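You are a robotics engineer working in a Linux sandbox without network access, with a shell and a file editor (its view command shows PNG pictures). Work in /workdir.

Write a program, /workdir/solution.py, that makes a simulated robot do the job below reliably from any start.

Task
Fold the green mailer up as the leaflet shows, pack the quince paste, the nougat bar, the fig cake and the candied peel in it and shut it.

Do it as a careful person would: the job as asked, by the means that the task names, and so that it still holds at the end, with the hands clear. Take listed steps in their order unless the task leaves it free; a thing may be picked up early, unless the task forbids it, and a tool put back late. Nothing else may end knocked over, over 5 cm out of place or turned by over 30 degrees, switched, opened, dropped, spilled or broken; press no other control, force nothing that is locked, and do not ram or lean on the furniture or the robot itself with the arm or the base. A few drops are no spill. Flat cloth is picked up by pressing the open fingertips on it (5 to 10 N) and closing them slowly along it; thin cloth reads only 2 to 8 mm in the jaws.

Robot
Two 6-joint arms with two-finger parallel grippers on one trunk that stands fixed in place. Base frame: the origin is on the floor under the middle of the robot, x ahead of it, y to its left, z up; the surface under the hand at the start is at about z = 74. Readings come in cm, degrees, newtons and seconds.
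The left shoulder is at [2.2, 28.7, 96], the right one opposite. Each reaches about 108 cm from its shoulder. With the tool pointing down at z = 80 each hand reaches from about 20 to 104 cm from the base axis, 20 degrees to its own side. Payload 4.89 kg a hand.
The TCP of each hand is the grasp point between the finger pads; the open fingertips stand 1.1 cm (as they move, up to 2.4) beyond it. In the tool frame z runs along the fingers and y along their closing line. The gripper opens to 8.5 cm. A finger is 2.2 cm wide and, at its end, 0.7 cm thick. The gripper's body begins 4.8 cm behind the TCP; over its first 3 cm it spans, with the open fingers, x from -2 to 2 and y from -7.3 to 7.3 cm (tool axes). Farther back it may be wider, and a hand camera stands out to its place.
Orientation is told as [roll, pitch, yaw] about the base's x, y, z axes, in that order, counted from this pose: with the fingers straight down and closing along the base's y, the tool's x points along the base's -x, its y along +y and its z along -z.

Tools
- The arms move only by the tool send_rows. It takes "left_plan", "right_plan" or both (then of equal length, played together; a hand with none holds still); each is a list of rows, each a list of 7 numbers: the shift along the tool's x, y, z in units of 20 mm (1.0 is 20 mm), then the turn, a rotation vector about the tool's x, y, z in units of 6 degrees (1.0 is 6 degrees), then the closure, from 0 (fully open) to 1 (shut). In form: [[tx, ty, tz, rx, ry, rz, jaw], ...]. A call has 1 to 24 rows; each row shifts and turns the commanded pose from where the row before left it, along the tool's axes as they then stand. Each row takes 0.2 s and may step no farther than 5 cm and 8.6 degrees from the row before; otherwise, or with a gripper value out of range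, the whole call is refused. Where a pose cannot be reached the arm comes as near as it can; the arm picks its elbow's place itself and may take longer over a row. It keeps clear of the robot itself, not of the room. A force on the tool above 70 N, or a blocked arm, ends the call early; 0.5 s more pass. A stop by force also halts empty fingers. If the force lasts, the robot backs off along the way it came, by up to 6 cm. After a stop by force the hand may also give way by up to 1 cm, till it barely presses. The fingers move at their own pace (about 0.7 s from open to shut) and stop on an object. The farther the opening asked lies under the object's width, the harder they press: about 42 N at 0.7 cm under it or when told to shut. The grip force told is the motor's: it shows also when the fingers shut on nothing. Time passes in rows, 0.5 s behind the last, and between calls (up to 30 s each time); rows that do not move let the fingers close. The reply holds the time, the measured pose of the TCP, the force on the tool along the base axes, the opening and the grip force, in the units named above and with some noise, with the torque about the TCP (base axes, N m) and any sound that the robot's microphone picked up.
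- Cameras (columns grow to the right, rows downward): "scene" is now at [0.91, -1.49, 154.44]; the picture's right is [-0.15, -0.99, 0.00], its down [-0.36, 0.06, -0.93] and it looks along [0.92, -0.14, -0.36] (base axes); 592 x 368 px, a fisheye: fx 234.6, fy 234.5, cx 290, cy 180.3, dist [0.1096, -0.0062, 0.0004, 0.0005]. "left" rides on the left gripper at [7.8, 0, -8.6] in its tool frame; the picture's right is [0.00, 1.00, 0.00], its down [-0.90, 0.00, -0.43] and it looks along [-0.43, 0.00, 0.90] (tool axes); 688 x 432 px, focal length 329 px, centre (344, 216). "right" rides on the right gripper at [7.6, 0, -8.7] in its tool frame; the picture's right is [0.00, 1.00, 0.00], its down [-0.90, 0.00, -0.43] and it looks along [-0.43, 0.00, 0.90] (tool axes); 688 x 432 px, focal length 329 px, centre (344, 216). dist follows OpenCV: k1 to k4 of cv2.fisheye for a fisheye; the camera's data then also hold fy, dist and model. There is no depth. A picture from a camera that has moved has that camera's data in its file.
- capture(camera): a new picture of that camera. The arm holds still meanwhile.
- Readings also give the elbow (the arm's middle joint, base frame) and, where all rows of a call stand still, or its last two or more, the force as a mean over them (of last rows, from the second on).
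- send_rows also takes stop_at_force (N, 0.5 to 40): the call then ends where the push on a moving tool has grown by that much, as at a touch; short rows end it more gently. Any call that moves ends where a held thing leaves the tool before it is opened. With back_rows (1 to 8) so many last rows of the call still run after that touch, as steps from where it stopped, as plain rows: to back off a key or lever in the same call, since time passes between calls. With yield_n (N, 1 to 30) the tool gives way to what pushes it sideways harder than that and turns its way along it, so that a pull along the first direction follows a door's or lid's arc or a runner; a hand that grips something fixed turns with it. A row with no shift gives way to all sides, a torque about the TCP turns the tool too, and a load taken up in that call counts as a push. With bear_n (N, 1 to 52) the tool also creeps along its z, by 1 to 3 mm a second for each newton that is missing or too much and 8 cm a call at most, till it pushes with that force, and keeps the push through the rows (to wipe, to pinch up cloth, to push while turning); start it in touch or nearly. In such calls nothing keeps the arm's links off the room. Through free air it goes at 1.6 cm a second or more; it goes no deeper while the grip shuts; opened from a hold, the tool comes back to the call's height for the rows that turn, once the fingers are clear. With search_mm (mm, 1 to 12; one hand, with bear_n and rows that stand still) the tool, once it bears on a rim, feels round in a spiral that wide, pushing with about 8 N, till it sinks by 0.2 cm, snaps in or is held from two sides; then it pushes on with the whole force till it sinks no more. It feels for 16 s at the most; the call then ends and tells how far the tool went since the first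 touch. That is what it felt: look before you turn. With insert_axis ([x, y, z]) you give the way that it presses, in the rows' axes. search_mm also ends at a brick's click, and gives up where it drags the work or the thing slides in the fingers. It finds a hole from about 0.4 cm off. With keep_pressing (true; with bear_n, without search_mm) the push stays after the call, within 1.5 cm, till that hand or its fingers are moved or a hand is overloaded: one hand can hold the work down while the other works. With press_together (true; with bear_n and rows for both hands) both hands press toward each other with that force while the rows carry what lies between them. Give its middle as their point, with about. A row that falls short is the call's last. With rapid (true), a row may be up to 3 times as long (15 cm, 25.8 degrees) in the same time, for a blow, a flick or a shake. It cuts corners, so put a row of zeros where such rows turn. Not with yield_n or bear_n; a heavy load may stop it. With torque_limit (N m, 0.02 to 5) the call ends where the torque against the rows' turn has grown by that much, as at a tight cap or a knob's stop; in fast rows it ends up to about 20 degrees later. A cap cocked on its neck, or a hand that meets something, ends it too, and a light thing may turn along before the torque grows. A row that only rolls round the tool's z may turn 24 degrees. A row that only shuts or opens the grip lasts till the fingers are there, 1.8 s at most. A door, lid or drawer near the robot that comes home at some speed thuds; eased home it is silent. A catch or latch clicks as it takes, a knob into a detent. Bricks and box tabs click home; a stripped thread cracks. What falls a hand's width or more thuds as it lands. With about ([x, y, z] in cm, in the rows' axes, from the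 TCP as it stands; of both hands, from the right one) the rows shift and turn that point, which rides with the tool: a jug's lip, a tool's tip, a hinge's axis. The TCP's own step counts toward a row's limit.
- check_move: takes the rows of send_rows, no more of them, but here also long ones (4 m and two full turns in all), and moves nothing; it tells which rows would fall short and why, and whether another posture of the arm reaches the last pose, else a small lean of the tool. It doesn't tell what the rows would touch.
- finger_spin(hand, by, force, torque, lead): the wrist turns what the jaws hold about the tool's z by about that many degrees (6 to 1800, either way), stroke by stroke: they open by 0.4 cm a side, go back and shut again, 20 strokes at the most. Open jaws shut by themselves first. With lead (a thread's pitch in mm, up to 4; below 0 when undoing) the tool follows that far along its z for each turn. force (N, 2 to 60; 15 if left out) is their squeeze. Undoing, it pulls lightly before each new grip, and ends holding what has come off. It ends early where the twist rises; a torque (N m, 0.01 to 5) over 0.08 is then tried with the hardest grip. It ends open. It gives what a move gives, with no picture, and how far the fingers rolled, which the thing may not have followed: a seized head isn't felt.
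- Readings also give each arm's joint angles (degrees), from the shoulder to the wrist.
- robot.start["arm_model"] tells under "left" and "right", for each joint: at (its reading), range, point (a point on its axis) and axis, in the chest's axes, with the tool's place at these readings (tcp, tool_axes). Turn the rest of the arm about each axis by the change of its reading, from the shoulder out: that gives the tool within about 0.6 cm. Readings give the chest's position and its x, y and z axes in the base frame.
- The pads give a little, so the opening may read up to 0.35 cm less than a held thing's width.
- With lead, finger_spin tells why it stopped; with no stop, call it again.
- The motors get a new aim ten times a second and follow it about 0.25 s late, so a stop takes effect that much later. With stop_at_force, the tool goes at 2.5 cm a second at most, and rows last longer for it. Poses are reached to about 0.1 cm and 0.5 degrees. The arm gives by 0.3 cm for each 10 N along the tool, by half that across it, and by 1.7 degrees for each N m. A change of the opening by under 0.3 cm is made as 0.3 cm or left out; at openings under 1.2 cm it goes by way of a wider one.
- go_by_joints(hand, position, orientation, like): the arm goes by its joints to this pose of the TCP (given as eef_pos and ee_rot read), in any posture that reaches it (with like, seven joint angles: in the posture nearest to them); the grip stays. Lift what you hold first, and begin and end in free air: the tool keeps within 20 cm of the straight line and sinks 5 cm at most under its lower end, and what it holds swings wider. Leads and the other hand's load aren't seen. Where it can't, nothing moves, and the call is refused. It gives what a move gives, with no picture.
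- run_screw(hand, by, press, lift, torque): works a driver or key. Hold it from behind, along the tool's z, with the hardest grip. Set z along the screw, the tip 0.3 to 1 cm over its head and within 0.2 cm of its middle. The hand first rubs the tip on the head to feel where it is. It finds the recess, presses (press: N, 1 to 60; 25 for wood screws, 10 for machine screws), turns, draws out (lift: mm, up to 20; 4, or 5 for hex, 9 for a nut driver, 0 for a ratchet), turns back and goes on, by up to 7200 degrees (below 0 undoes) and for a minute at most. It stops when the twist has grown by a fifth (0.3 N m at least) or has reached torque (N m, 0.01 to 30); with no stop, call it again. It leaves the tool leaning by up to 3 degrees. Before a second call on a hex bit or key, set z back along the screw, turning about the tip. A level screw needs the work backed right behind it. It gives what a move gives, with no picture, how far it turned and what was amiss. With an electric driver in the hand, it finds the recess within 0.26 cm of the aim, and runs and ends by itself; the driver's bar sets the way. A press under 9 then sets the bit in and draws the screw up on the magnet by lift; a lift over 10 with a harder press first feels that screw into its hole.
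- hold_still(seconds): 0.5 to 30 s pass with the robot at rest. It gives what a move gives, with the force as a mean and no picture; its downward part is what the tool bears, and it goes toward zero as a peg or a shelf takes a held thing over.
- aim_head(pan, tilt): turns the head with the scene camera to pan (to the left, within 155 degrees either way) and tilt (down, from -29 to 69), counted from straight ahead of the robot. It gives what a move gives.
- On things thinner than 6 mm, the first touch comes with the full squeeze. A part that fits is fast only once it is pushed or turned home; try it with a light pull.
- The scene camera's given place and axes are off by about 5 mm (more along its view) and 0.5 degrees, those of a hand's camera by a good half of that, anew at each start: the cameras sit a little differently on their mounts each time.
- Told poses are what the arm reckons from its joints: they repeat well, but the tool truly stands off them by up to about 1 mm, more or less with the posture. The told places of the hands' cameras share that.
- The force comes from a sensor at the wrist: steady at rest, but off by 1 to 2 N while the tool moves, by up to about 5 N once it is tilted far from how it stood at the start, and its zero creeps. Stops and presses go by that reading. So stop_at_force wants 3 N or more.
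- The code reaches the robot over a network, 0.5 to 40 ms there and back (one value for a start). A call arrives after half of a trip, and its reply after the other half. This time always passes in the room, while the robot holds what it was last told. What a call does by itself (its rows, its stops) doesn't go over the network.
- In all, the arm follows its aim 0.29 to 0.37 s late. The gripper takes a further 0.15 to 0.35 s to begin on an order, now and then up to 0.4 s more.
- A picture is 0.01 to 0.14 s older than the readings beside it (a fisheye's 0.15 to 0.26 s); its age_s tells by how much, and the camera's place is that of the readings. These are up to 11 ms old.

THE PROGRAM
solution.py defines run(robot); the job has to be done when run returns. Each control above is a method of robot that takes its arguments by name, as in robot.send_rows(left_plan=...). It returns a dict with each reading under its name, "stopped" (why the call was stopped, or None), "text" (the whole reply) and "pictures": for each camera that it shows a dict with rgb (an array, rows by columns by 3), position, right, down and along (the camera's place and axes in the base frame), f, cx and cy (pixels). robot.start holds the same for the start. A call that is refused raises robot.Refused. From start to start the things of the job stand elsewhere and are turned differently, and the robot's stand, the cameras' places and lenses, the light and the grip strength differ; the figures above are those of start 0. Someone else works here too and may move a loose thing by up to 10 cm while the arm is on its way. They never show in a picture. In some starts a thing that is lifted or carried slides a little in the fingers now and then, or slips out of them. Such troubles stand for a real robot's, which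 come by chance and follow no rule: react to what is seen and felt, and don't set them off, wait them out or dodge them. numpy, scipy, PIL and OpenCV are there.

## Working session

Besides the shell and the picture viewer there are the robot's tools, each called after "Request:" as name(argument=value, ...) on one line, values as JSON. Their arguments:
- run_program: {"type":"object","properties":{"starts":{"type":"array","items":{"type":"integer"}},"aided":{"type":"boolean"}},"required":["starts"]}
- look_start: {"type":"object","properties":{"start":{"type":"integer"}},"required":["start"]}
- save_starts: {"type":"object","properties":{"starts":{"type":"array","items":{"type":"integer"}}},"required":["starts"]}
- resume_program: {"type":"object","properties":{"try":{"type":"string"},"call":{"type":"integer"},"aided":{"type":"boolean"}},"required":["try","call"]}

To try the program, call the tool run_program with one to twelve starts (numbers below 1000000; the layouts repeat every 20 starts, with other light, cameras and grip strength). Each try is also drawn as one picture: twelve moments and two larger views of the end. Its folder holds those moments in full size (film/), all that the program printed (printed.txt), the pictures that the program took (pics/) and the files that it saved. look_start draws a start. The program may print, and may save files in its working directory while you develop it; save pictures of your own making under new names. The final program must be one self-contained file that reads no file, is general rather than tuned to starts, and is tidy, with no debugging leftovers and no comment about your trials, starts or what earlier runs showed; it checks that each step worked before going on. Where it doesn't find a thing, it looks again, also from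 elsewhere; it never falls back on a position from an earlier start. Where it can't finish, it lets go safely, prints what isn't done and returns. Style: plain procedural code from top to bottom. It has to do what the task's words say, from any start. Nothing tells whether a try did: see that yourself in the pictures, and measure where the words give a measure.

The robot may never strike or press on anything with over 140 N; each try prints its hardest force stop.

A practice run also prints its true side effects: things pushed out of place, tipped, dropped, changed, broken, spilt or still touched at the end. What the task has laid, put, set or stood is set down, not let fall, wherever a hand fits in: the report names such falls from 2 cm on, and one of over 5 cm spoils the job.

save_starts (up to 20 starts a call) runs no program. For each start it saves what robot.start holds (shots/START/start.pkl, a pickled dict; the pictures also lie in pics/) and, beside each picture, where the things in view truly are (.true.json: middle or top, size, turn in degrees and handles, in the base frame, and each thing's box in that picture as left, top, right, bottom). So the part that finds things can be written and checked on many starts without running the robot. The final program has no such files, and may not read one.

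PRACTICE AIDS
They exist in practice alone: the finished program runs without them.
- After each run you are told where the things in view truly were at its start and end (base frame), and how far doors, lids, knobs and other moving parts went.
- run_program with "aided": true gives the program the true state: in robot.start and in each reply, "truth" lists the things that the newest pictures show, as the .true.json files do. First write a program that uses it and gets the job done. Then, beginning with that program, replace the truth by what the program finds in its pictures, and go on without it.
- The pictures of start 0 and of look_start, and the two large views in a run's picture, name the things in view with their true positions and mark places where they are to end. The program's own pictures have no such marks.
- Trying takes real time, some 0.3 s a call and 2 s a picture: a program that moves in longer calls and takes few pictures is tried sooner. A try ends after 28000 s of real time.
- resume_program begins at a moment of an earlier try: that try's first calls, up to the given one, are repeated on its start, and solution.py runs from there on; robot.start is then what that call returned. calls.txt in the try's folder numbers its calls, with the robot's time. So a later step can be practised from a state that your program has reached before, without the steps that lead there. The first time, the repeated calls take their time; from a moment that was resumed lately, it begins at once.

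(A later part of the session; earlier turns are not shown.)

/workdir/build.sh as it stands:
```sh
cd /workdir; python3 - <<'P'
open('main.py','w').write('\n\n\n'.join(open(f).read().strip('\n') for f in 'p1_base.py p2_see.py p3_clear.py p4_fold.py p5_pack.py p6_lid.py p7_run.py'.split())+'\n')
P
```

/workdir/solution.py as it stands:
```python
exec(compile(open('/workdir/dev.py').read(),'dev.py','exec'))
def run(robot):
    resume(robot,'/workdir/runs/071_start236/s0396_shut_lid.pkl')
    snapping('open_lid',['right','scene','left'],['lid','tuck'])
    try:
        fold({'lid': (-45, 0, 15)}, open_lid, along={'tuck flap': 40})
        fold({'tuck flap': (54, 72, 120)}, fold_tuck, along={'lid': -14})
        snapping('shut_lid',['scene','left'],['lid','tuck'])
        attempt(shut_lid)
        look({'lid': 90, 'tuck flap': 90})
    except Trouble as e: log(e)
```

```bash
cd /workdir && cat p3_clear.py p4_fold.py
```

```text
# ---------------------------------------------------------------- making room

def locate_sweets(names):
    """Survey the table, from other places too if need be, till these cartons are seen."""
    missing = set(names)
    for where in ((46, 68, 28), (54, 76, 42), (44, 66, 16), (58, 82, 28), (50, 72, 52)):
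        found = find_sweets(survey(*where))
        state['sweets'].update(found)
        missing -= set(found)
        if not missing:
            return
    raise Trouble('not found: ' + ', '.join(sorted(missing)))


def on_sweet(name, place, quarter, pitch, gap=None, height=0.0):
    """The jaws on a carton at this place: across its length for an even quarter turn, else across its width."""
    size = SWEETS[name][0]
    squeeze = size[quarter % 2] - 0.5
    return pose((0, 0, size[2] - 0.8 + height), turn(U, pitch) @ CAMERA_FRONT, gap or squeeze,
                place=place + vec(0, 0, 90 * quarter), shut_to=squeeze)


def best_quarter(name, side, quarters):
    """The grip that keeps the fingers off the other cartons and has the hand lean toward its shoulder or outward."""
    place, size = state['sweets'][name], SWEETS[name][0]

    def cost(quarter):
        grip = place + vec(0, 0, 90 * quarter)
        fingers = to_base([(way * (size[quarter % 2] / 2 + 1.5), 0, 0) for way in (1, -1)], grip)[:, :2]
        room = min(np.linalg.norm(fingers - other[:2], axis=1).min()
                   for other_name, other in state['sweets'].items() if other_name != name)
        return abs(wrap(grip[2] + 90 - side * np.interp(place[0], (70, 90), (50, 5)))) + 60 * max(0, 5.2 - room)

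    return min(quarters, key=cost)


def pick(name, side, pitch, quarters):
    """Take a carton after a last look from just above it, and lift it a little. Returns the grip's quarter turn."""
    for _ in range(5):
        place, quarter = state['sweets'][name], best_quarter(name, side, quarters)
        wide = min(OPEN, SWEETS[name][0][quarter % 2] + 1.8)
        over = shifted(on_sweet(name, place, quarter, pitch, OPEN), back=7)
        move({side: [shifted(over, 12 * W), over]}, hold=2)
        seen = find_sweets([capture(side)]).get(name)
        if seen is None:
            move({side: shifted(over, 14 * W)})
            locate_sweets([name])
            continue
        seen[2] = place[2] + wrap(seen[2] - place[2], 180)
        state['sweets'][name] = seen
        if np.hypot(*(seen - place)[:2]) > 1.5 or abs(seen[2] - place[2]) > 10:
            continue
        move({side: shifted(on_sweet(name, seen, quarter, pitch, wide), back=2.5)}, step=2)
        if not move({side: on_sweet(name, seen, quarter, pitch, wide)}, step=1, touch=6):
            move({side: on_sweet(name, seen, quarter, pitch)}, hold=5)
            if holding(side):
                move({side: on_sweet(name, seen, quarter, pitch, height=2.8)}, step=1, carrying=True)
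                return quarter
        let_go(side, wide, back=7)
    raise Trouble(f'the {name} could not be picked up')


def free_of_others(name, spot):
    return all(np.hypot(*(spot[:2] - other[:2])) > 10.5 for key, other in state['sweets'].items() if key != name)


def well_placed(name):
    x, y, _ = place = state['sweets'][name]
    return 34 < -state['side'][name] * y < 58 and x < 82 and free_of_others(name, place)


def set_aside(name):
    """Carry a carton low over the table to a free spot beside the work."""
    side = state['side'][name]
    quarter = pick(name, side, 20, range(4))
    place = state['sweets'][name]
    spots = [vec(x, -side * y, place[2]) for x in np.arange(state['edge'] + 9, 79, 3) for y in range(38, 55, 4)]
    spot = min((spot for spot in spots if free_of_others(name, spot)), key=lambda spot: np.linalg.norm(spot - place))
    move({side: on_sweet(name, spot, quarter, 20, height=2.8)}, step=2.5, hold=1, carrying=True)
    move({side: on_sweet(name, spot, quarter, 20)}, step=0.7, hold=1, touch=5, carrying=True)
    state['sweets'][name] = spot
    let_go(side, SWEETS[name][0][quarter % 2] + 1.4, back=7)
    move({side: shifted(state['aim'][side], 14 * W, gap=OPEN)})


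# Inner corners of the blank's outline, each with the way that it opens. Two shut fingertips that stand on the table
# in a pair of opposite corners slide and turn the blank between them.
CORNER_PAIRS = [(((14.6 * side, -5.7), (side, -1)), ((-u * side, v), (-side, 1)))
                for side in (1, -1) for u, v in ((14.6, 5.7), (8.7, 21.6))]


def cage(corners, quarter, place, clear=0.25, height=-0.06):
    axes = turn(W, 90 * quarter) @ CAMERA_FRONT
    reach = vec(tip_radius(axes, U), tip_radius(axes, V)) + clear
    return {side: pose((*(corner + opening * reach), height), axes, place=place)
            for side, (corner, opening) in zip(HAND, corners)}


def blank_way(goal, swing, pivot):
    """The blank's way: with its middle to the pivot, round by swing, and on to the goal once it faces right."""
    def about(yaw):
        return vec(*(pivot - (turn(W, yaw) @ vec(0, 4.5, 0))[:2]), yaw)

    start = state['place']
    if abs(swing) < 8 and abs(wrap(goal[2] - start[2])) < 8:
        return [start, vec(*goal[:2], start[2] + swing)]
    way = [start] + [about(start[2] + part) for part in np.linspace(0, swing, 9)]
    return way + [vec(*goal[:2], way[-1][2])] * int(abs(wrap(goal[2] - way[-1][2])) < 3)


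def plan_stroke(goal):
    """The way and the corners that turn the blank farthest, with the hands abreast, in reach and on the table."""
    left_over, plans = wrap(goal[2] - state['place'][2]), []
    for limit, inward in product((75, 55, 35, 15), (20, 17, 14, 11)):
        way = blank_way(goal, np.clip(left_over, -limit, limit), vec(state['edge'] + inward, 0))
        quarter = round(wrap(-90 - (way[0][2] + way[-1][2]) / 2) / 90)
        for corners in CORNER_PAIRS + [pair[::-1] for pair in CORNER_PAIRS]:
            tips = np.array([[hand[0][:2] for hand in cage(corners, quarter, place).values()] for place in way])
            span = tips[:, 1] - tips[:, 0]
            skew = np.degrees(np.abs(np.arctan2(span[:, 0], span[:, 1]))).max()
            reach = np.linalg.norm(tips - SHOULDERS, axis=2).max()
            beyond = max(0, state['edge'] + 0.3 - tips[..., 0].min(), reach - 92)
            strain = max(0, skew - 50) + 10 * beyond
            plans.append((10 * strain + 0.2 * skew + abs(wrap(goal[2] - way[-1][2])), corners, quarter, way))
    return min(plans, key=lambda plan: plan[0])


def slide_blank(goal):
    _, corners, quarter, way = plan_stroke(goal)

    def hands(*steps):
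        return {side: [cage(corners, quarter, *step)[side] for step in steps] for side in HAND}

    move(hands((way[0], 1.2, 18), (way[0], 1.2, 1.2)), hold=1)
    move(hands((way[0], 1.2), (way[0],)), step=0.7)
    move(hands(*((place,) for place in way[1:])), step=0.8, swing=4, hold=1)
    move(hands((way[-1], 0.9), (way[-1], 0.9, 18)), step=3)
    state['place'] = way[-1]


def place_blank():
    """Bring the blank square to the table's edge, with its front wall standing out over it."""
    goal = vec(state['edge'] + 7.5, 0, -90)
    for _ in range(8):
        place = find_blank(over_blank(state['place']))
        place = find_blank(survey()) if place is None else place
        if place is None:
            raise Trouble('the flat mailer is not to be seen')
        state['place'], off = place, place - goal
        if -0.6 < off[0] < 1.1 and abs(off[1]) < 4 and abs(wrap(off[2])) < 5:
            return
        attempt(slide_blank, goal)
    raise Trouble('the flat mailer could not be slid to the edge of the table')
# ---------------------------------------------------------------- folding the box
# Creases spring back to about six tenths of their fold, so each is bent well past square and held a moment.

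def pressing(side, point, axes, gap, depth):
    """Poses above, just over and pressed on the flat card; depth is the give of the arm."""
    lowest = 0.75 * tip_radius(axes, W) + abs(axes[2, 1]) * gap / 2
    return [pose((*point, 0.3 + lowest + height), axes, gap, side) for height in (6, 0.8, -depth)]


def under_front(u, radius, angle, clear, beyond):
    """The right fingers under the blank's front edge, when that is swung up about a crease radius behind it."""
    axes = turn(U, 30) @ CAMERA_FRONT
    edge = vec(u, -11.37 + radius * (1 - cos(angle)), radius * sin(angle))
    return pose(edge + axes @ vec(1.1 + clear, 0, beyond), axes)


def pushing(crease, along, normal, distance, axes, side=1):
    """The shut fingers against the back of a panel that runs along from its crease and is pushed to normal."""
    return pose(crease + distance * along - (0.15 + tip_radius(axes, normal)) * normal, axes, 0, side)


def start_back_crease():
    """Lift the overhanging front of the blank about the back crease, so that the lid stays off the table."""
    hold = pressing(-1, (3, 8.7), turn(U, -20) @ turn(V, 35) @ CAMERA_OUTSIDE, 0, 0.6)
    move({-1: hold[:2], 1: [under_front(3, 17, 0, 1.2, beyond) for beyond in (-8, -2)]}, hold=1)
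    move({-1: hold[2], 1: [under_front(3, 17, 0, 1.2, 3.2), under_front(3, 17, 0, 0.55, 3.6)]}, step=1, hold=1)
    move({1: shifted(state['aim'][1], 4 * W)}, step=0.8)
    move({1: [under_front(3, 17, angle, 0, 2) for angle in range(20, 71, 10)]}, step=2, hold=2)
    wait(4)
    move({1: [under_front(3, 17, angle, 0, 2) for angle in range(60, 19, -10)]
          + [under_front(3, 17, 10, 1.5, 0)]}, step=3)
    move({-1: shifted(hold[1], 6 * W)}, step=2)


def fold_front_wall():
    axes = turn(U, -33) @ CAMERA_FRONT
    hold = pressing(-1, (1, 1.6), axes, OPEN, 1.1)
    move({-1: pose((12, 4, 19), turn(U, -15) @ CAMERA_OUTSIDE, 0, -1),
          1: pose((12, -17, 15), turn(U, 20) @ CAMERA_FRONT)})
    if state['folds']['back wall'] < 15:
        start_back_crease()
    move({-1: [pose((1, 3.6, 10), axes, OPEN, -1), pose((1, 3, 6), axes, OPEN, -1)],
          1: [under_front(2.4, 5.72, 0, 1.5, -3), under_front(2.4, 5.72, 0, 1.2, 3.2)]}, hold=1)
    move({-1: hold[1:]}, step=1, hold=1)
    move({1: under_front(2.4, 5.72, 0, 0.55, 3.6)}, step=0.5)
    move({1: shifted(state['aim'][1], 3.6 * W)}, step=0.6)

    def at(angle):
        if angle <= 60:
            return under_front(2.4, 5.72, angle, 0, 1.8)
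        lean = turn(U, np.interp(angle, (60, 120), (30, 35))) @ CAMERA_FRONT
        return pushing(vec(2.4 * (150 - angle) / 90, -5.65, 0.15), vec(0, -cos(angle), sin(angle)),
                       vec(0, sin(angle), cos(angle)), 3.8, lean)

    move({1: [at(angle) for angle in range(30, 136, 15)]}, step=1)
    move({1: [at(145), at(152)]}, step=0.3, hold=2)
    wait(6)
    move({1: [at(angle) for angle in range(140, 59, -20)] + [pose((8, -14, 11), turn(U, 20) @ CAMERA_FRONT)]})
    move({-1: [pose((1, 3.6, 9), axes, OPEN, -1), pose((8, 0, 19), turn(U, -15) @ CAMERA_FRONT, OPEN, -1)]}, step=3)


def fold_back_wall():
    """Swing the lid over from behind, then slide down it to bend the back crease alone."""
    start = min(state['folds']['back wall'], 80)
    slant, steep = turn(V, 45) @ CAMERA_FRONT, turn(V, 10) @ CAMERA_FRONT

    def at(angle, distance=19.6, axes=slant, u=6.5, clear=0.0):
        normal = vec(0, -sin(angle), cos(angle))
        crease = vec(u, 5.65, 0.15) - (clear + 3.4 * max(0, cos(angle))) * normal
        return pushing(crease, vec(0, cos(angle), sin(angle)), normal, distance, axes)

    hold = pressing(-1, (17.8, 0), turn(V, 30) @ CAMERA_OUTSIDE, OPEN, 0.9)
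    move({-1: hold[:2], 1: [aside(1), shifted(at(start, u=19, clear=1), 5 * W), at(start, u=15, clear=1)]}, hold=1)
    move({-1: hold[2]}, step=0.6)
    move({1: at(start, clear=1)}, step=1.5)
    move({1: [at(angle) for angle in range(40, 131, 10) if angle > start] + [at(139, 17, steep, 2)]}, step=3, hold=1)
    move({1: [at(145, 12, steep, 1), at(150, 7, steep, 1), at(154, 5, steep, 1)]}, step=1.5)
    move({1: at(160, 4.8, steep, 1)}, step=0.3, hold=1)
    wait(12)
    move({1: [at(150, 7, steep, 1), at(143, 12, steep, 1), at(136, 17, steep, 2)]
          + [at(angle) for angle in (125, 110, 100, 90, 82)] + [pose((22, 9, 24), slant)]})
    move({-1: shifted(hold[0], back=8)})


FRONT_CORNER = dict(u=5.7, w=3.6, lean=30)


def front_pinch(side, gap=0.0, back=0.0, tip_up=0.0, u=3.5, w=2.8, lean=22):
    """This side's hand on the front wall; tip_up tips the box about its bottom edge on that side."""
    axes, pivot = turn(V, lean) @ CAMERA_OUTSIDE, vec(9.9, 0, 0)
    tip = vec(u, -5.7, w) - back * axes[:, 2]
    tipped = turn(V, tip_up)
    return pose(pivot + tipped @ (tip - pivot), tipped @ axes, gap, side, shut_to=0)


def grip_front(side, **where):
    move({side: [front_pinch(side, 4, 12, **where), front_pinch(side, 4, 4.5, **where)]})
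    if move({side: front_pinch(side, 4, **where)}, step=1.5, touch=8):
        raise Trouble('the fingers met something over the front wall')
    set_jaws(side, 0)
    if not 0.15 < finger_gap(side) < 0.6:
        raise Trouble('the front wall is not between the fingers')


def let_go(side, gap=3.4, back=12):
    set_jaws(side, gap)
    move({side: shifted(state['aim'][side], back=back)}, step=3)


def fold_ears(side):
    """Fold the two ears of this side in over the floor, while the other hand holds the box."""
    axes = turn(V, 54) @ CAMERA_FRONT

    def at(wall, angle, w):
        return pushing(vec(9.5, 5.65 * wall, w), vec(cos(angle), -wall * sin(angle), 0),
                       vec(-sin(angle), -wall * cos(angle), 0), 3.7, axes, side)

    grip_front(-side)
    for wall, name, lead in ((-1, 'front', [(20, -11, 10), (13, -11, 3)]),
                             (1, 'back', [(18.5, 0, 3), (18.5, 11, 2.6), (13.3, 11, 2.6)])):
        if state['folds'][f'{HAND[side]} {name} ear'] > 70:
            continue
        move({side: [aside(side)] + [pose(point, axes, 0, side) for point in lead]})
        move({side: [at(wall, angle, 2.6) for angle in (-35, 0, 20, 40, 60, 80, 100)]
              + [at(wall, 120, 2.2), at(wall, 135, 1.9), at(wall, 152, 1.6)]}, step=2.5, hold=2)
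        wait(6)
        move({side: [at(wall, angle, 1.8) for angle in (120, 100, 80, 60)]
              + [pose((19, 3 * wall, 4), axes, 0, side)]}, step=3)
    move({side: aside(side)})
    let_go(-side)


def raise_side_wall(side):
    """Tip the box to get a finger under the side flap and crease its outer wall."""
    axes = turn(V, 48) @ CAMERA_FRONT

    def at(angle):
        return pushing(vec(9.83, 0, 0.15), vec(cos(angle), 0, sin(angle)), vec(-sin(angle), 0, cos(angle)),
                       10, axes, side)

    move({side: [aside(side), pose((27, 0, 3), axes, 0, side)]})
    move({-side: [front_pinch(-side, tip_up=angle) for angle in (4, 8, 13)]}, step=1, swing=3, hold=1)
    move({side: pose((19.7, 0, 1.1), axes, 0, side)}, step=2)
    move({-side: [front_pinch(-side, tip_up=angle) for angle in (8, 4, 0)]}, step=1, swing=3, hold=1)
    move({side: [at(angle) for angle in (20, 30, 45, 60, 75, 90)]}, step=2, hold=1)
    move({side: [at(angle) for angle in (70, 50, 32)] + [pose((23, 0, 5), axes, 0, side)]}, step=3)


def roll_side_wall(side):
    """Roll the inner wall over the ears with the open jaws, and press its tabs into their slots."""
    def hand(lean):
        return turn(U, np.interp(lean, (34, 45), (9, 5))) @ turn(V, lean) @ CAMERA_FRONT

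    def jaws(inner_tip, lean, gap):
        return pose(inner_tip + vec(cos(lean), 0, -sin(lean)) * gap / 2, hand(lean), gap, side)

    def lifting(angle):
        along, normal = vec(cos(angle), 0, sin(angle)), vec(-sin(angle), 0, cos(angle))
        return jaws(vec(10.22, 0, -0.24) + 9.8 * along - 0.2 * normal, 45, 5.5)

    def rolling(angle, lean, gap=None):
        top = vec(9.83 - 0.67 * sin(angle / 2), 0, 5.96 + 0.67 * cos(angle / 2))
        tip = top + 3.3 * vec(-sin(angle), 0, cos(angle)) + 0.15 * vec(cos(angle), 0, sin(angle))
        tip += vec(0.5, 0, -0.5) * max(0, 1 - angle / 45)
        return jaws(tip, lean, gap or (9.98 - tip[0]) / cos(lean))

    def astride(w, gap, lean=0):
        return jaws(vec(9.98 - gap * cos(lean), 0, w + gap * sin(lean)), lean, gap)

    clicks_before = state['clicks']
    move({side: pose((22, 0, 4.5), hand(45), 5.5, side)}, hold=2)
    move({side: [lifting(angle) for angle in (45, 60, 75)] + [rolling(angle, 45, 5.5) for angle in (0, 20)]}, step=2)
    move({side: [rolling(angle, 45, 5.5) for angle in (40, 60, 75, 90)]}, step=1.5, hold=1)
    for angle, lean in ((112, 34), (135, 22)):
        move({side: rolling(angle, lean)}, step=1, swing=5, hold=2)
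    move({side: [astride(3.2, 3.2, 10), astride(1.2, 3.4)]}, step=0.7, swing=5, hold=2)
    # Rising while the jaws close lifts the tabs over the floor; sliding down in a light grip draws them into the slots.
    for w, gap in ((1.5, 2.8), (1.9, 2.3), (2.3, 1.8), (2.7, 1.3)):
        move({side: astride(w, gap)}, step=0.2, hold=2)
    full_grip = state['reply'][HAND[-side] + '_finger_force']
    for w, grip in ((3, 15), (4.3, 20), (4.3, 12)):
        gap = 0.97 - 0.72 * grip / max(grip, full_grip)
        move({side: shifted(astride(w, 1), gap=state['aim'][side][2])}, step=0.5)
        set_jaws(side, gap)
        move({side: shifted(astride(0.3, 1), gap=gap)}, step=0.2, hold=4, touch=36)
        set_jaws(side, 2)
        if state['clicks'] > clicks_before:
            break
    move({side: shifted(astride(8, 1), gap=2)}, step=1)
    for v, w in ((0, 5.1), (-3, 4.9)):
        move({side: [pose((9.4, v, height), hand(0), 0, side) for height in (8.5, 7)]}, step=1.5, hold=3)
        move({side: pose((9.4, v, w), hand(0), 0, side)}, step=0.3, hold=2)
        move({side: pose((9.4, v, 8), hand(0), 0, side)}, step=1.5)
        if state['clicks'] >= clicks_before + 2:
            break
    move({side: [pose((10, -2, 11), hand(0), 0, side), aside(side)]})


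def fold_side(side):
    grip_front(-side)
    if state['folds'][f'{HAND[side]} outer wall'] < 30:
        raise_side_wall(side)
    else:
        move({side: [aside(side), pose((25, 0, 5), turn(V, 45) @ CAMERA_FRONT, 0, side)]})
    roll_side_wall(side)
    let_go(-side)


def slide_box(goal):
    """Slide the box over the table by its front wall."""
    grip_front(-1)
    state['place'] = goal
    move({-1: front_pinch(-1)}, step=1.2, swing=3, hold=1)
    let_go(-1)


def lid_lean():
    """How far the lid leans forward from upright."""
    return state['folds']['back wall'] + state['folds']['lid'] - 90


def lid_pinch(side, wall, lean, gap=0.0, back=0.0):
    """This side's hand on the lid's top corner, for this angle of the back wall and this forward lean of the lid."""
    axes = turn(U, lean) @ turn(V, 40) @ CAMERA_OUTSIDE
    tip = vec(5, 5.65 + 5.8 * cos(wall), 0.15 + 5.8 * sin(wall)) + turn(U, lean) @ W * 9.65
    return pose(tip - back * axes[:, 2], axes, gap, side, shut_to=0)


def grip_lid(side):
    wall, lean = state['folds']['back wall'], lid_lean()
    move({side: [lid_pinch(side, wall, lean, OPEN, back) for back in (9, 0.5)]}, step=3, hold=1)
    move({side: lid_pinch(side, wall, lean)}, hold=5)
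    if not 0.15 < finger_gap(side) < 0.6:
        raise Trouble('the lid is not between the fingers')


def lean_lid_back():
    """Bend the lid back at its own crease, so that its wings stand clear of the side flaps and of the hands."""
    start = state['folds']['back wall'], lid_lean()
    grip_front(-1, **FRONT_CORNER)
    grip_lid(1)
    move({1: [lid_pinch(1, *step) for step in np.linspace(start, (114, -13), 6)]}, step=0.7, swing=4, hold=1)
    wait(5)
    move({1: [lid_pinch(1, wall, -13) for wall in (103, 92)]}, step=0.7)
    let_go(1, gap=6, back=9)
    let_go(-1)
```

```bash
cd /workdir && cat p5_pack.py p6_lid.py p7_run.py
```

```text
# ---------------------------------------------------------------- packing

# Each carton's row in the box (its v) and how far the hand leans away from the lid there.
ROWS = {'quince paste': (2.6, 25), 'nougat bar': (-1.9, 10), 'fig cake': (-1.9, 10), 'candied peel': (2.6, 25)}


def slot(name):
    return vec(7.05 - SWEETS[name][0][0] / 2, ROWS[name][0], 0.3)


def pack(name):
    """Set a carton in its corner, tilted a little so that the hand clears the side wall."""
    side, pitch, (length, _, height) = state['side'][name], ROWS[name][1], SWEETS[name][0]
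    tilt = turn(V, -8)

    def at(bottom, gap=length - 0.5):
        tip = bottom + length / 2 * sin(8) * W + tilt @ W * (height - 0.8)
        return pose(tip, tilt @ turn(U, pitch) @ CAMERA_FRONT, gap, side, shut_to=length - 0.5)

    move({side: pose((30, -2, 22), CAMERA_FRONT, OPEN, side)})
    pick(name, side, pitch, (0, 2))
    home = slot(name)
    way = [vec(30, -2, 2.6), vec(21, -2, 2.6), vec(18, -2, 7.3), home + 7 * W, home + 2.5 * W]
    move({side: [at(bottom) for bottom in way]}, step=2.5, hold=1, carrying=True)
    if not holding(side):
        raise Trouble(f'the {name} slipped out')
    move({side: at(home + 0.1 * W)}, step=0.7, hold=1, touch=6, carrying=True)
    set_jaws(side, length + 0.4)
    move({side: [at(home + tilt @ W * 7, length + 0.4), at(home + 12 * W, length + 0.4), aside(side, OPEN)]}, step=2.5)
# ---------------------------------------------------------------- shutting the lid

def lid_top(lean):
    """The middle of the tuck flap's crease, with the lid leaning forward from upright by this angle."""
    return vec(0, 5.65 - 10.94 * sin(lean), 5.95 + 10.94 * cos(lean))


def fold_wing(side):
    """Fold this side's wing forward, while the other hand sets the lid upright and holds it so."""
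    axes = turn(V, 50) @ CAMERA_FRONT

    def at(angle):
        return pushing(vec(8.7, 5.6, np.interp(angle, (95, 155), (12.6, 11.5))), vec(cos(angle), -sin(angle), 0),
                       vec(-sin(angle), -cos(angle), 0), 4, axes, side)

    grip_lid(-side)
    move({-side: lid_pinch(-side, 90, 0)}, step=1, swing=4)
    move({side: [aside(side), pose((20, 10, 13), axes, 0, side), at(-35)]})
    move({side: [at(angle) for angle in (0, 20, 45, 70, 95, 120, 140, 158)]}, step=1, hold=2)
    wait(6)
    move({side: [at(angle) for angle in (130, 110, 90, 70)] + [pose((18, 1, 13), axes, 0, side), aside(side)]}, step=2)
    let_go(-side, gap=6, back=9)


def fold_tuck():
    """Pinch the tuck flap and turn it forward about its crease, leaning the lid back to give the wrist room."""
    def at(fold, lean, gap=0.0, back=0.0):
        flap = turn(U, fold + lean)
        axes = flap @ turn(V, 10) @ CAMERA_OUTSIDE
        return pose(lid_top(lean) + flap @ vec(3, 0, 1.7) - back * axes[:, 2], axes, gap, shut_to=0)

    start = max(0.0, state['folds']['tuck flap']), lid_lean()
    grip_front(-1, **FRONT_CORNER)
    move({1: [at(*start, OPEN, 7), at(*start, OPEN, 0.5)]}, step=3, hold=1)
    move({1: at(*start)}, hold=5)
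    if not 0.15 < finger_gap(1) < 0.6:
        raise Trouble('the tuck flap is not between the fingers')
    move({1: [at(*p) for p in np.linspace(start, (124, -44), 13)]}, swing=5, hold=1)
    wait(6)
    move({1: [at(*p) for p in np.linspace((114, -44), (71, -14), 7)]}, swing=5)
    let_go(1, gap=4.2, back=7)
    move({1: pose((12, -4, 26), turn(U, 20) @ turn(V, 20) @ CAMERA_OUTSIDE, OPEN)})
    let_go(-1)


def shut_lid():
    """Carry the lid down with the jaws astride its top corner, one finger on the lid and one on the tuck flap."""
    def hand(pitch, far_tip, gap):
        axes = turn(U, pitch) @ CAMERA_OUTSIDE
        return pose(far_tip + axes[:, 1] * gap / 2, axes, gap)

    def behind(lean, v=0.0, w=0.0, gap=OPEN):
        return hand(np.interp(lean, (-20, 12), (0, -28)), lid_top(lean) + vec(1, 0.3 + v, w - 1.3), gap)

    def astride(lean, fold, reach=3.2):
        pitch = max(-20, lean - (180 - fold) / 2)
        spread = pitch - lean + 180 - fold
        gap = reach * (sin(spread) + cos(spread) * sin(lean - pitch) / cos(lean - pitch)) + 0.3
        near_tip = lid_top(lean) + turn(U, lean + fold) @ vec(1, 0.15, reach)
        return hand(pitch, near_tip + turn(U, pitch) @ V * gap, gap)

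    def on_lid(lean, pitch, gap):
        return hand(pitch, vec(1, 5.65, 5.95) + turn(U, lean) @ vec(0, 0.15, 7.75), gap)

    def backstop(v=0.0, w=0.0):
        axes = turn(W, 35) @ turn(V, 55) @ CAMERA_FRONT
        return pose((-1, 5.8 + tip_radius(axes, V) + v, 2.8 + w), axes, 0, -1)

    lean = lid_lean()
    grip_front(-1, **FRONT_CORNER)
    move({1: [behind(lean, 2, 7), behind(lean, 2)]}, step=3, hold=1)
    move({1: [behind(angle) for angle in np.linspace(lean, 12, 4)]}, step=1, hold=1)
    for gap in (7.5, 6.5, 5.6):
        move({1: behind(12, gap=gap)}, hold=3)
    for step in ((13, 72, 4.3), (14, 82, 4.2), (15, 92, 4.0), (16, 102, 3.7), (17, 111, 3.3)):
        move({1: astride(*step)}, step=0.7, swing=4, hold=3)
        if state['reply']['right_finger_force'] > 12:
            raise Trouble('the tuck flap is caught on its edge')
    let_go(-1, back=10)
    beside = pose((24, 8, 17), turn(W, 20) @ turn(V, 40) @ CAMERA_FRONT, 0, -1)
    move({-1: [aside(-1), beside, backstop(6, 3), backstop(1.5)]})
    move({-1: backstop()}, step=0.5, hold=1)
    move({1: [astride(angle, 111) for angle in (26, 35, 44, 53)]}, step=0.7, swing=4)
    if move({1: [astride(angle, 111) for angle in (59, 65, 71)]}, step=0.4, swing=4, hold=1, touch=9):
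        raise Trouble('the lid met something on its way down')
    move({1: [on_lid(72, 24, 4.2), on_lid(74, 10, 4.6)]}, step=0.5, swing=4)
    move({1: [on_lid(angle, 5, 5.5) for angle in (80, 86, 93)]}, step=0.3, swing=4, touch=14)
    wait(4)
    move({1: shifted(state['aim'][1], 8 * W), -1: [backstop(5, 3), beside]}, step=3)




def press_lid():
    """Press home a lid whose tuck flap is in but not down."""
    move({1: [aside(1), pose((1, -3, 14), CAMERA_FRONT), pose((1, -3, 10), CAMERA_FRONT)]})
    move({1: pose((1, -3, 5.3), CAMERA_FRONT)}, step=0.3, touch=14)
    wait(4)
    move({1: pose((1, -3, 14), CAMERA_FRONT)}, step=3)


def open_lid():
    """Swing a half-shut lid open with a finger under its tuck flap, while the other hand holds the box down."""
    axes, start = turn(V, 55) @ CAMERA_FRONT, lid_lean()

    def at(lean, u=5.0, clear=0.0):
        flap = turn(U, lean + state['folds']['tuck flap'])
        crease = lid_top(lean) + u * U - (clear + 3.4 * max(0, flap[2, 1])) * flap[:, 1]
        return pushing(crease, flap[:, 2], flap[:, 1], 3.3, axes)

    hold = [pose(tip, turn(V, 40) @ CAMERA_FRONT, 0, -1) for tip in ((14, -4, 12), (9.3, -4, 7.4), (9, -4, 6.2))]
    move({-1: [aside(-1)] + hold[:2], 1: [aside(1), at(start, 16, 0.5), at(start, 12, 0.5)]}, hold=1)
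    move({-1: hold[2], 1: at(start, clear=0.5)}, step=0.6)
    move({1: [at(lean) for lean in np.linspace(start, -45, 9)]}, step=1.5, hold=2)
    wait(4)
    move({1: [at(lean) for lean in (-30, -15, 0, 15)] + [at(15, 16, 1), aside(1)]}, step=2)
    move({-1: [hold[0], aside(-1)]}, step=3)


# ---------------------------------------------------------------- the job

def back_off():
    """Set down a carton that is still held, let go, and draw both hands back and up."""
    for side in HAND:
        if holding(side) and finger_gap(side) > 2.5:
            position = state['aim'][side][0]
            move({side: shifted(state['aim'][side], W * (TABLE + 2 - position[2]))}, step=0.7, touch=5)
    move({side: shifted(state['aim'][side], gap=min(OPEN, finger_gap(side) + 1.5)) for side in HAND}, hold=4)
    clear = TABLE + 26
    move({side: shifted(aim, back=7 * (aim[0][2] < clear)) for side, aim in state['aim'].items()}, step=1.5)
    move({side: shifted(aim, W * max(0, clear - aim[0][2])) for side, aim in state['aim'].items()}, step=3)


def attempt(action, *arguments):
    try:
        action(*arguments)
    except (Trouble, state['robot'].Refused) as trouble:
        print('Backing off:', trouble)
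        back_off()


def fold(creases, action, *arguments, along=()):
    """Carry out a fold, and again while a crease stands amiss.

    creases tells the least, the usual and the greatest angle of each; along tells where other creases usually end up.
    """
    for _ in range(3):
        attempt(action, *arguments)
        look(dict(along, **{name: usual for name, (_, usual, _) in creases.items()}))
        amiss = [name for name, (least, _, most) in creases.items() if not least < state['folds'][name] < most]
        if not amiss:
            return
    raise Trouble('not folded as it should be: ' + ', '.join(amiss))


def make_room():
    calibrate()
    locate_sweets(SWEETS)
    for first, second in (('quince paste', 'candied peel'), ('nougat bar', 'fig cake')):
        side = 1 if state['sweets'][first][1] < state['sweets'][second][1] else -1
        state['side'].update({first: side, second: -side})
    for _ in range(4):
        for name in sorted(SWEETS, key=lambda name: abs(state['sweets'][name][1])):
            if not well_placed(name):
                attempt(set_aside, name)
        locate_sweets(SWEETS)
        if all(map(well_placed, SWEETS)):
            return
    raise Trouble('the cartons could not be moved out of the way')


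def fold_box():
    place_blank()
    fold({'front wall': (76, 86, 120)}, fold_front_wall, along={'floor': 0, 'back wall': 33})
    fold({'back wall': (84, 92, 120)}, fold_back_wall, along={'floor': 0, 'left back ear': -25, 'right back ear': -25})
    attempt(slide_box, vec(max(state['edge'] + 10, 55), 0, -90))
    look({})
    fold({'lid': (-40, -7, 0)}, lean_lid_back)
    for side, hand in HAND.items():
        fold({hand + ' front ear': (70, 88, 120), hand + ' back ear': (70, 88, 120)}, fold_ears, side)
    for side, hand in reversed(HAND.items()):
        clicks = state['clicks']
        for _ in range(2):
            if state['clicks'] == clicks:
                fold({hand + ' outer wall': (82, 90, 100)}, fold_side, side)


def in_box(place):
    u, v, _ = (vec(*place[:2], TABLE) - to_base((0, 0, 0))) @ turn(W, state['place'][2])
    return abs(u) < 8 and abs(v) < 5


def pack_box():
    for name in ROWS:
        for _ in range(3):
            attempt(pack, name)
            state['sweets'].pop(name)
            state['sweets'].update(find_sweets(look({}), 2.05))
            if name not in state['sweets']:
                locate_sweets([name])
            if in_box(state['sweets'][name]):
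                break
        else:
            raise Trouble(f'the {name} is not in the mailer')


def shut_box():
    for side, hand in HAND.items():
        fold({hand + ' wing': (74, 90, 130)}, fold_wing, side, along={'lid': 0})
    for _ in range(3):
        if lid_lean() > 15:
            fold({'lid': (-45, 0, 15)}, open_lid, along={'tuck flap': 40})
        fold({'tuck flap': (54, 72, 120)}, fold_tuck, along={'lid': -14})
        attempt(shut_lid)
        look({'lid': 90, 'tuck flap': 90})
        if 68 < state['folds']['lid'] <= 85:
            fold({'lid': (85, 90, 180)}, press_lid)
        if state['folds']['lid'] > 85:
            return
    raise Trouble('the lid does not stay shut')


def run(robot):
    state.update(robot=robot, reply=robot.start, clicks=0, folds=dict(FLAT), sweets={}, side={},
                 mount={side: np.zeros(6) for side in HAND})
    state['aim'] = {side: (*measured(side), OPEN) for side in HAND}
    steps = {'make room': make_room, 'fold the mailer': fold_box, 'pack it': pack_box, 'shut it': shut_box}
    try:
        for name in list(steps):
            steps[name]()
            del steps[name]
        print('The mailer is folded, packed and shut.')
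    except (Trouble, robot.Refused) as trouble:
        print(f'Not done: {", ".join(steps)} ({trouble}).')
        try:
            back_off()
        except (Trouble, robot.Refused) as trouble:
            print('The hands could not be drawn clear:', trouble)
```

```bash
cd /workdir && python3 - <<'P'
import re
s=open('p6_lid.py').read()
s=re.sub(r'\n{4,}','\n\n\n',s)
open('p6_lid.py','w').write(s)
P
sh build.sh; grep -c '' main.py; python3 -m pyflakes main.py 2>&1 | head; cat dev.py; cat t6.py; cat rs.sh
```

```text
1158
python3.13: No module named pyflakes
import os,pickle,inspect,time,traceback,copy
exec(compile(open('/workdir/main.py').read(),'main.py','exec'))
np.set_printoptions(precision=2,suppress=True,linewidth=200)
DEV=dict(n=0,truth={},prev={},k=0)
def log(*a):
    with open('log.txt','a') as f: print(*a,file=f)
def trace(*a):
    with open('trace.txt','a') as f: print(*a,file=f)
def fm(v,n=1): return ' '.join(f'{x:.{n}f}' for x in v)
def sh(n): return ''.join(w[0] for w in n.split()).upper() if n!='lid' else n
def where():
    return '<'.join(f'{f.function}:{f.lineno}' for f in inspect.stack(0) if f.filename=='main.py' and f.function not in('move','wait','attempt','run','fold'))[:70]
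class Proxy:
    def __init__(s,r): s.r=r; s.start=r.start; s.Refused=r.Refused
    def __getattr__(s,name):
        def f(*a,**k):
            r=getattr(s.r,name)(*a,**k); DEV['n']+=1
            for t in r.get('truth',[]) if name=='capture' else []: DEV['truth'][t['name'].replace('green mailer ','')]=dict(t,n=DEV['n'])
            if name!='capture':
                ex=[l for l in r['text'].split('\n') if l and not l.startswith(('clock','left_','right_','chest','head pan','left joints','right joints','stops so far'))]
                o=f"#{DEV['n']} [{r['clock']:.0f}] {where()}"
                pl=state.get('place'); pl=(0,0,-90) if pl is None else pl; B=turn(W,pl[2])
                for h in('left','right'):
                    R=Rotation.from_euler('xyz',r[h+'_ee_rot'],degrees=True).as_matrix()@np.diag([-1,1,-1]); g=r[h+'_finger_gap']
                    p=(vec(*r[h+'_eef_pos'])+R[:,2]*tip_length(g)-vec(pl[0],pl[1],74))@B
                    o+=f" |{h[0]} {fm(p)} F {fm(vec(*r[h+'_contact_force'])@B,0)} g{g:.2f}/{r[h+'_finger_force']:.0f}"
                trace(o,*ex)
                if ex and not(k.get('stop_at_force') and not r['stopped'] and 'heard' not in r['text']): log('  !!',f"#{DEV['n']}",where(),' / '.join(ex)[:170])
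                DEV['t']=r['clock']
            return r
        return f
def keep(tag,**k):
    pickle.dump(dict(state={a:b for a,b in state.items() if a!='robot'},truth=DEV['truth'],n=DEV['n'],**k),open(f"s{DEV['n']:04d}_{tag}.pkl",'wb'))
def slim(P): return [{k:v for k,v in p.items() if k not in('smooth','green','free','telling')} for p in P]
def cmp_place():
    m=DEV['truth'].get('green mailer')
    if not m or state.get('place') is None: return f"place {fm(state['place'])}" if state.get('place') is not None else ''
    return f"place {fm(state['place'])} err {fm(state['place'][:2]-m['centre'][:2],2)} {wrap(state['place'][2]-m['yaw']):.1f}"+(f" TILT {m['tilt']}" if m['tilt'] else '')
_look=look
def look(expected,*a,**k):
    before=copy.deepcopy({x:state[x] for x in('place','folds')}); P=None
    try: P=_look(expected,*a,**k); return P
    finally:
        P=P or DEV['pics']; state['robot'].capture(camera='scene')
        o=f"#{DEV['n']} [{DEV['t']:.0f}] look {cmp_place()} ag {agreement(P,state['place'],state['folds']):.2f} clicks {state['clicks']}"
        for n,a in state['folds'].items():
            t=DEV['truth'].get(n.replace('wing','lid wing'),{}).get('now',a)
            if n in expected or abs(t-DEV['prev'].get(n,(0,0))[1])>3 or abs(a-DEV['prev'].get(n,(0,0))[0])>3: o+=f' {sh(n)}={a:.0f}/{t:.0f}'; DEV['prev'][n]=a,t
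        log(o); keep('look',before=before,expected=expected,pics=slim(P))
_tp=take_pictures
def take_pictures(p):
    DEV['pics']=P=_tp(p); return P
_fs=find_sweets
def find_sweets(P,*a):
    f=_fs(P,*a); T=DEV['truth']
    log(f"#{DEV['n']} sweets",' '.join(f"{n[0]}:{fm(v,0)}"+(f"({fm(v[:2]-T[n]['centre'][:2])} {wrap(v[2]-T[n]['yaw'],180):.0f})" if n in T else '') for n,v in f.items()))
    return f
def watch(names):
    for n in names:
        if n not in globals(): continue
        def w(*a,_f=globals()[n],_n=n,**k):
            keep(_n)
            try: return _f(*a,**k)
            except Trouble as e: log('TROUBLE',_n,e); raise
            finally:
                if _n in('calibrate',): log(f"#{DEV['n']}",_n,cmp_place(),'edge',state.get('edge'),state['mount'])
                if _n in('place_blank',): log(f"#{DEV['n']} [{DEV['t']:.0f}]",_n,cmp_place())
                if _n in('slide_blank',): log(f"#{DEV['n']}",_n,fm(state['place']))
                if _n in('set_aside','pack'): log(f"#{DEV['n']}",_n,a[0])
        globals()[n]=w
watch('calibrate make_room set_aside place_blank slide_blank start_back_crease fold_front_wall fold_back_wall slide_box lean_lid_back fold_ears fold_side pack fold_wing fold_tuck shut_lid'.split())
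_run=run
def run(robot):
    try: _run(Proxy(robot))
    except Exception: log(traceback.format_exc()[-600:])
def resume(robot,path):
    d=pickle.load(open(path,'rb')); state.update(d['state'],robot=Proxy(robot)); DEV['n']=d['n']; DEV['t']=0
def snap(cams,names,tag=''):
    T={}
    for c in cams:
        for t in state['robot'].capture(camera=c).get('truth',[]): T[t['name'].replace('green mailer ','')]=t
    log(f"#{DEV['n']}",tag,' '.join(f"{sh(n)}={t['now']:.1f}" for n,t in sorted(T.items()) if 'now' in t and any(k in n for k in names)),
        (f"tilt {T['green mailer']['tilt']}" if T.get('green mailer',{}).get('tilt') else ''))
def snapping(func,cams,names):
    mv=move
    def m(*a,**k):
        r=mv(*a,**k); fr=inspect.stack(0)
        if any(f.function==func for f in fr[1:3]): snap(cams,names,open('trace.txt').read().strip().split('\n')[-1].split('<')[0].split(']')[-1][:24]+' |'+open('trace.txt').read().strip().split('\n')[-1].split('|',1)[1][:80])
        return r
    globals()['move']=m
import glob,pickle,re,sys
import numpy as np
for pre in sys.argv[1:]:
  for d in sorted(glob.glob(f'runs/{pre}*')):
    fs=sorted(glob.glob(d+'/s*_shut_lid.pkl'))
    if not fs: continue
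    p=pickle.load(open(fs[0],'rb')); F=p['state']['folds']; n=p['n']; T=p['truth']; m=T['green mailer']
    e=p['state']['place'][:2]-m['centre'][:2]
    o=f"{d[5:8]}_{d[-3:]} e {e[0]:.2f} {e[1]:.2f} BW {F['back wall']:.0f} lid {F['lid']:.0f}/{T['lid']['now']:.0f} TF {F['tuck flap']:.0f}/{T['tuck flap']['now']:.0f}"
    for l in open(d+'/trace.txt'):
        k=re.match(r'#(\d+)',l)
        if k and n+5<int(k.group(1))<=n+10:
            r=l.split('|r ')[1].split()
            o+=f" |{r[5]},{r[6]} {r[7]}"
    print(o)
# short log of runs with this prefix
for d in /workdir/runs/$1*; do echo "== ${d##*/}"; grep -v -e sweets -e 'held thing left' -e '] place_blank' -e ' pack [a-z]' -e 'set_aside [a-z]' -e 'roll_side_wall.*as much as' $d/log.txt | sed -E 's/ place [-0-9. ]+ err [-0-9. ]+ ag/ ag/; s/ \{1: .*//; s/; the commanded.*//; s/<(fold|pack|shut)_box:[0-9]+//; s/ clicks / c/' | cut -c1-150; done
```

View /workdir/start0/pics/000_scene.png

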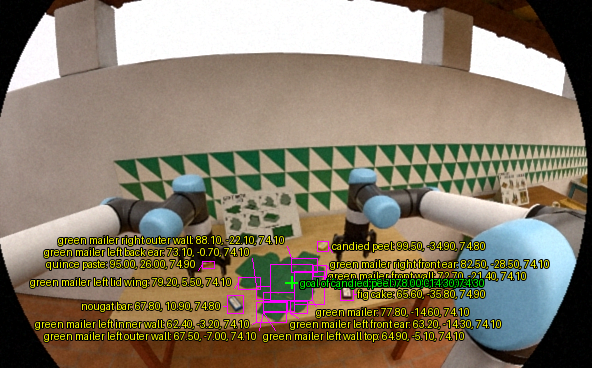

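```bash
cd /workdir && echo "exec(compile(open('/workdir/dev.py').read(),'dev.py','exec'))" > solution.py
```

```text
(no output)
```

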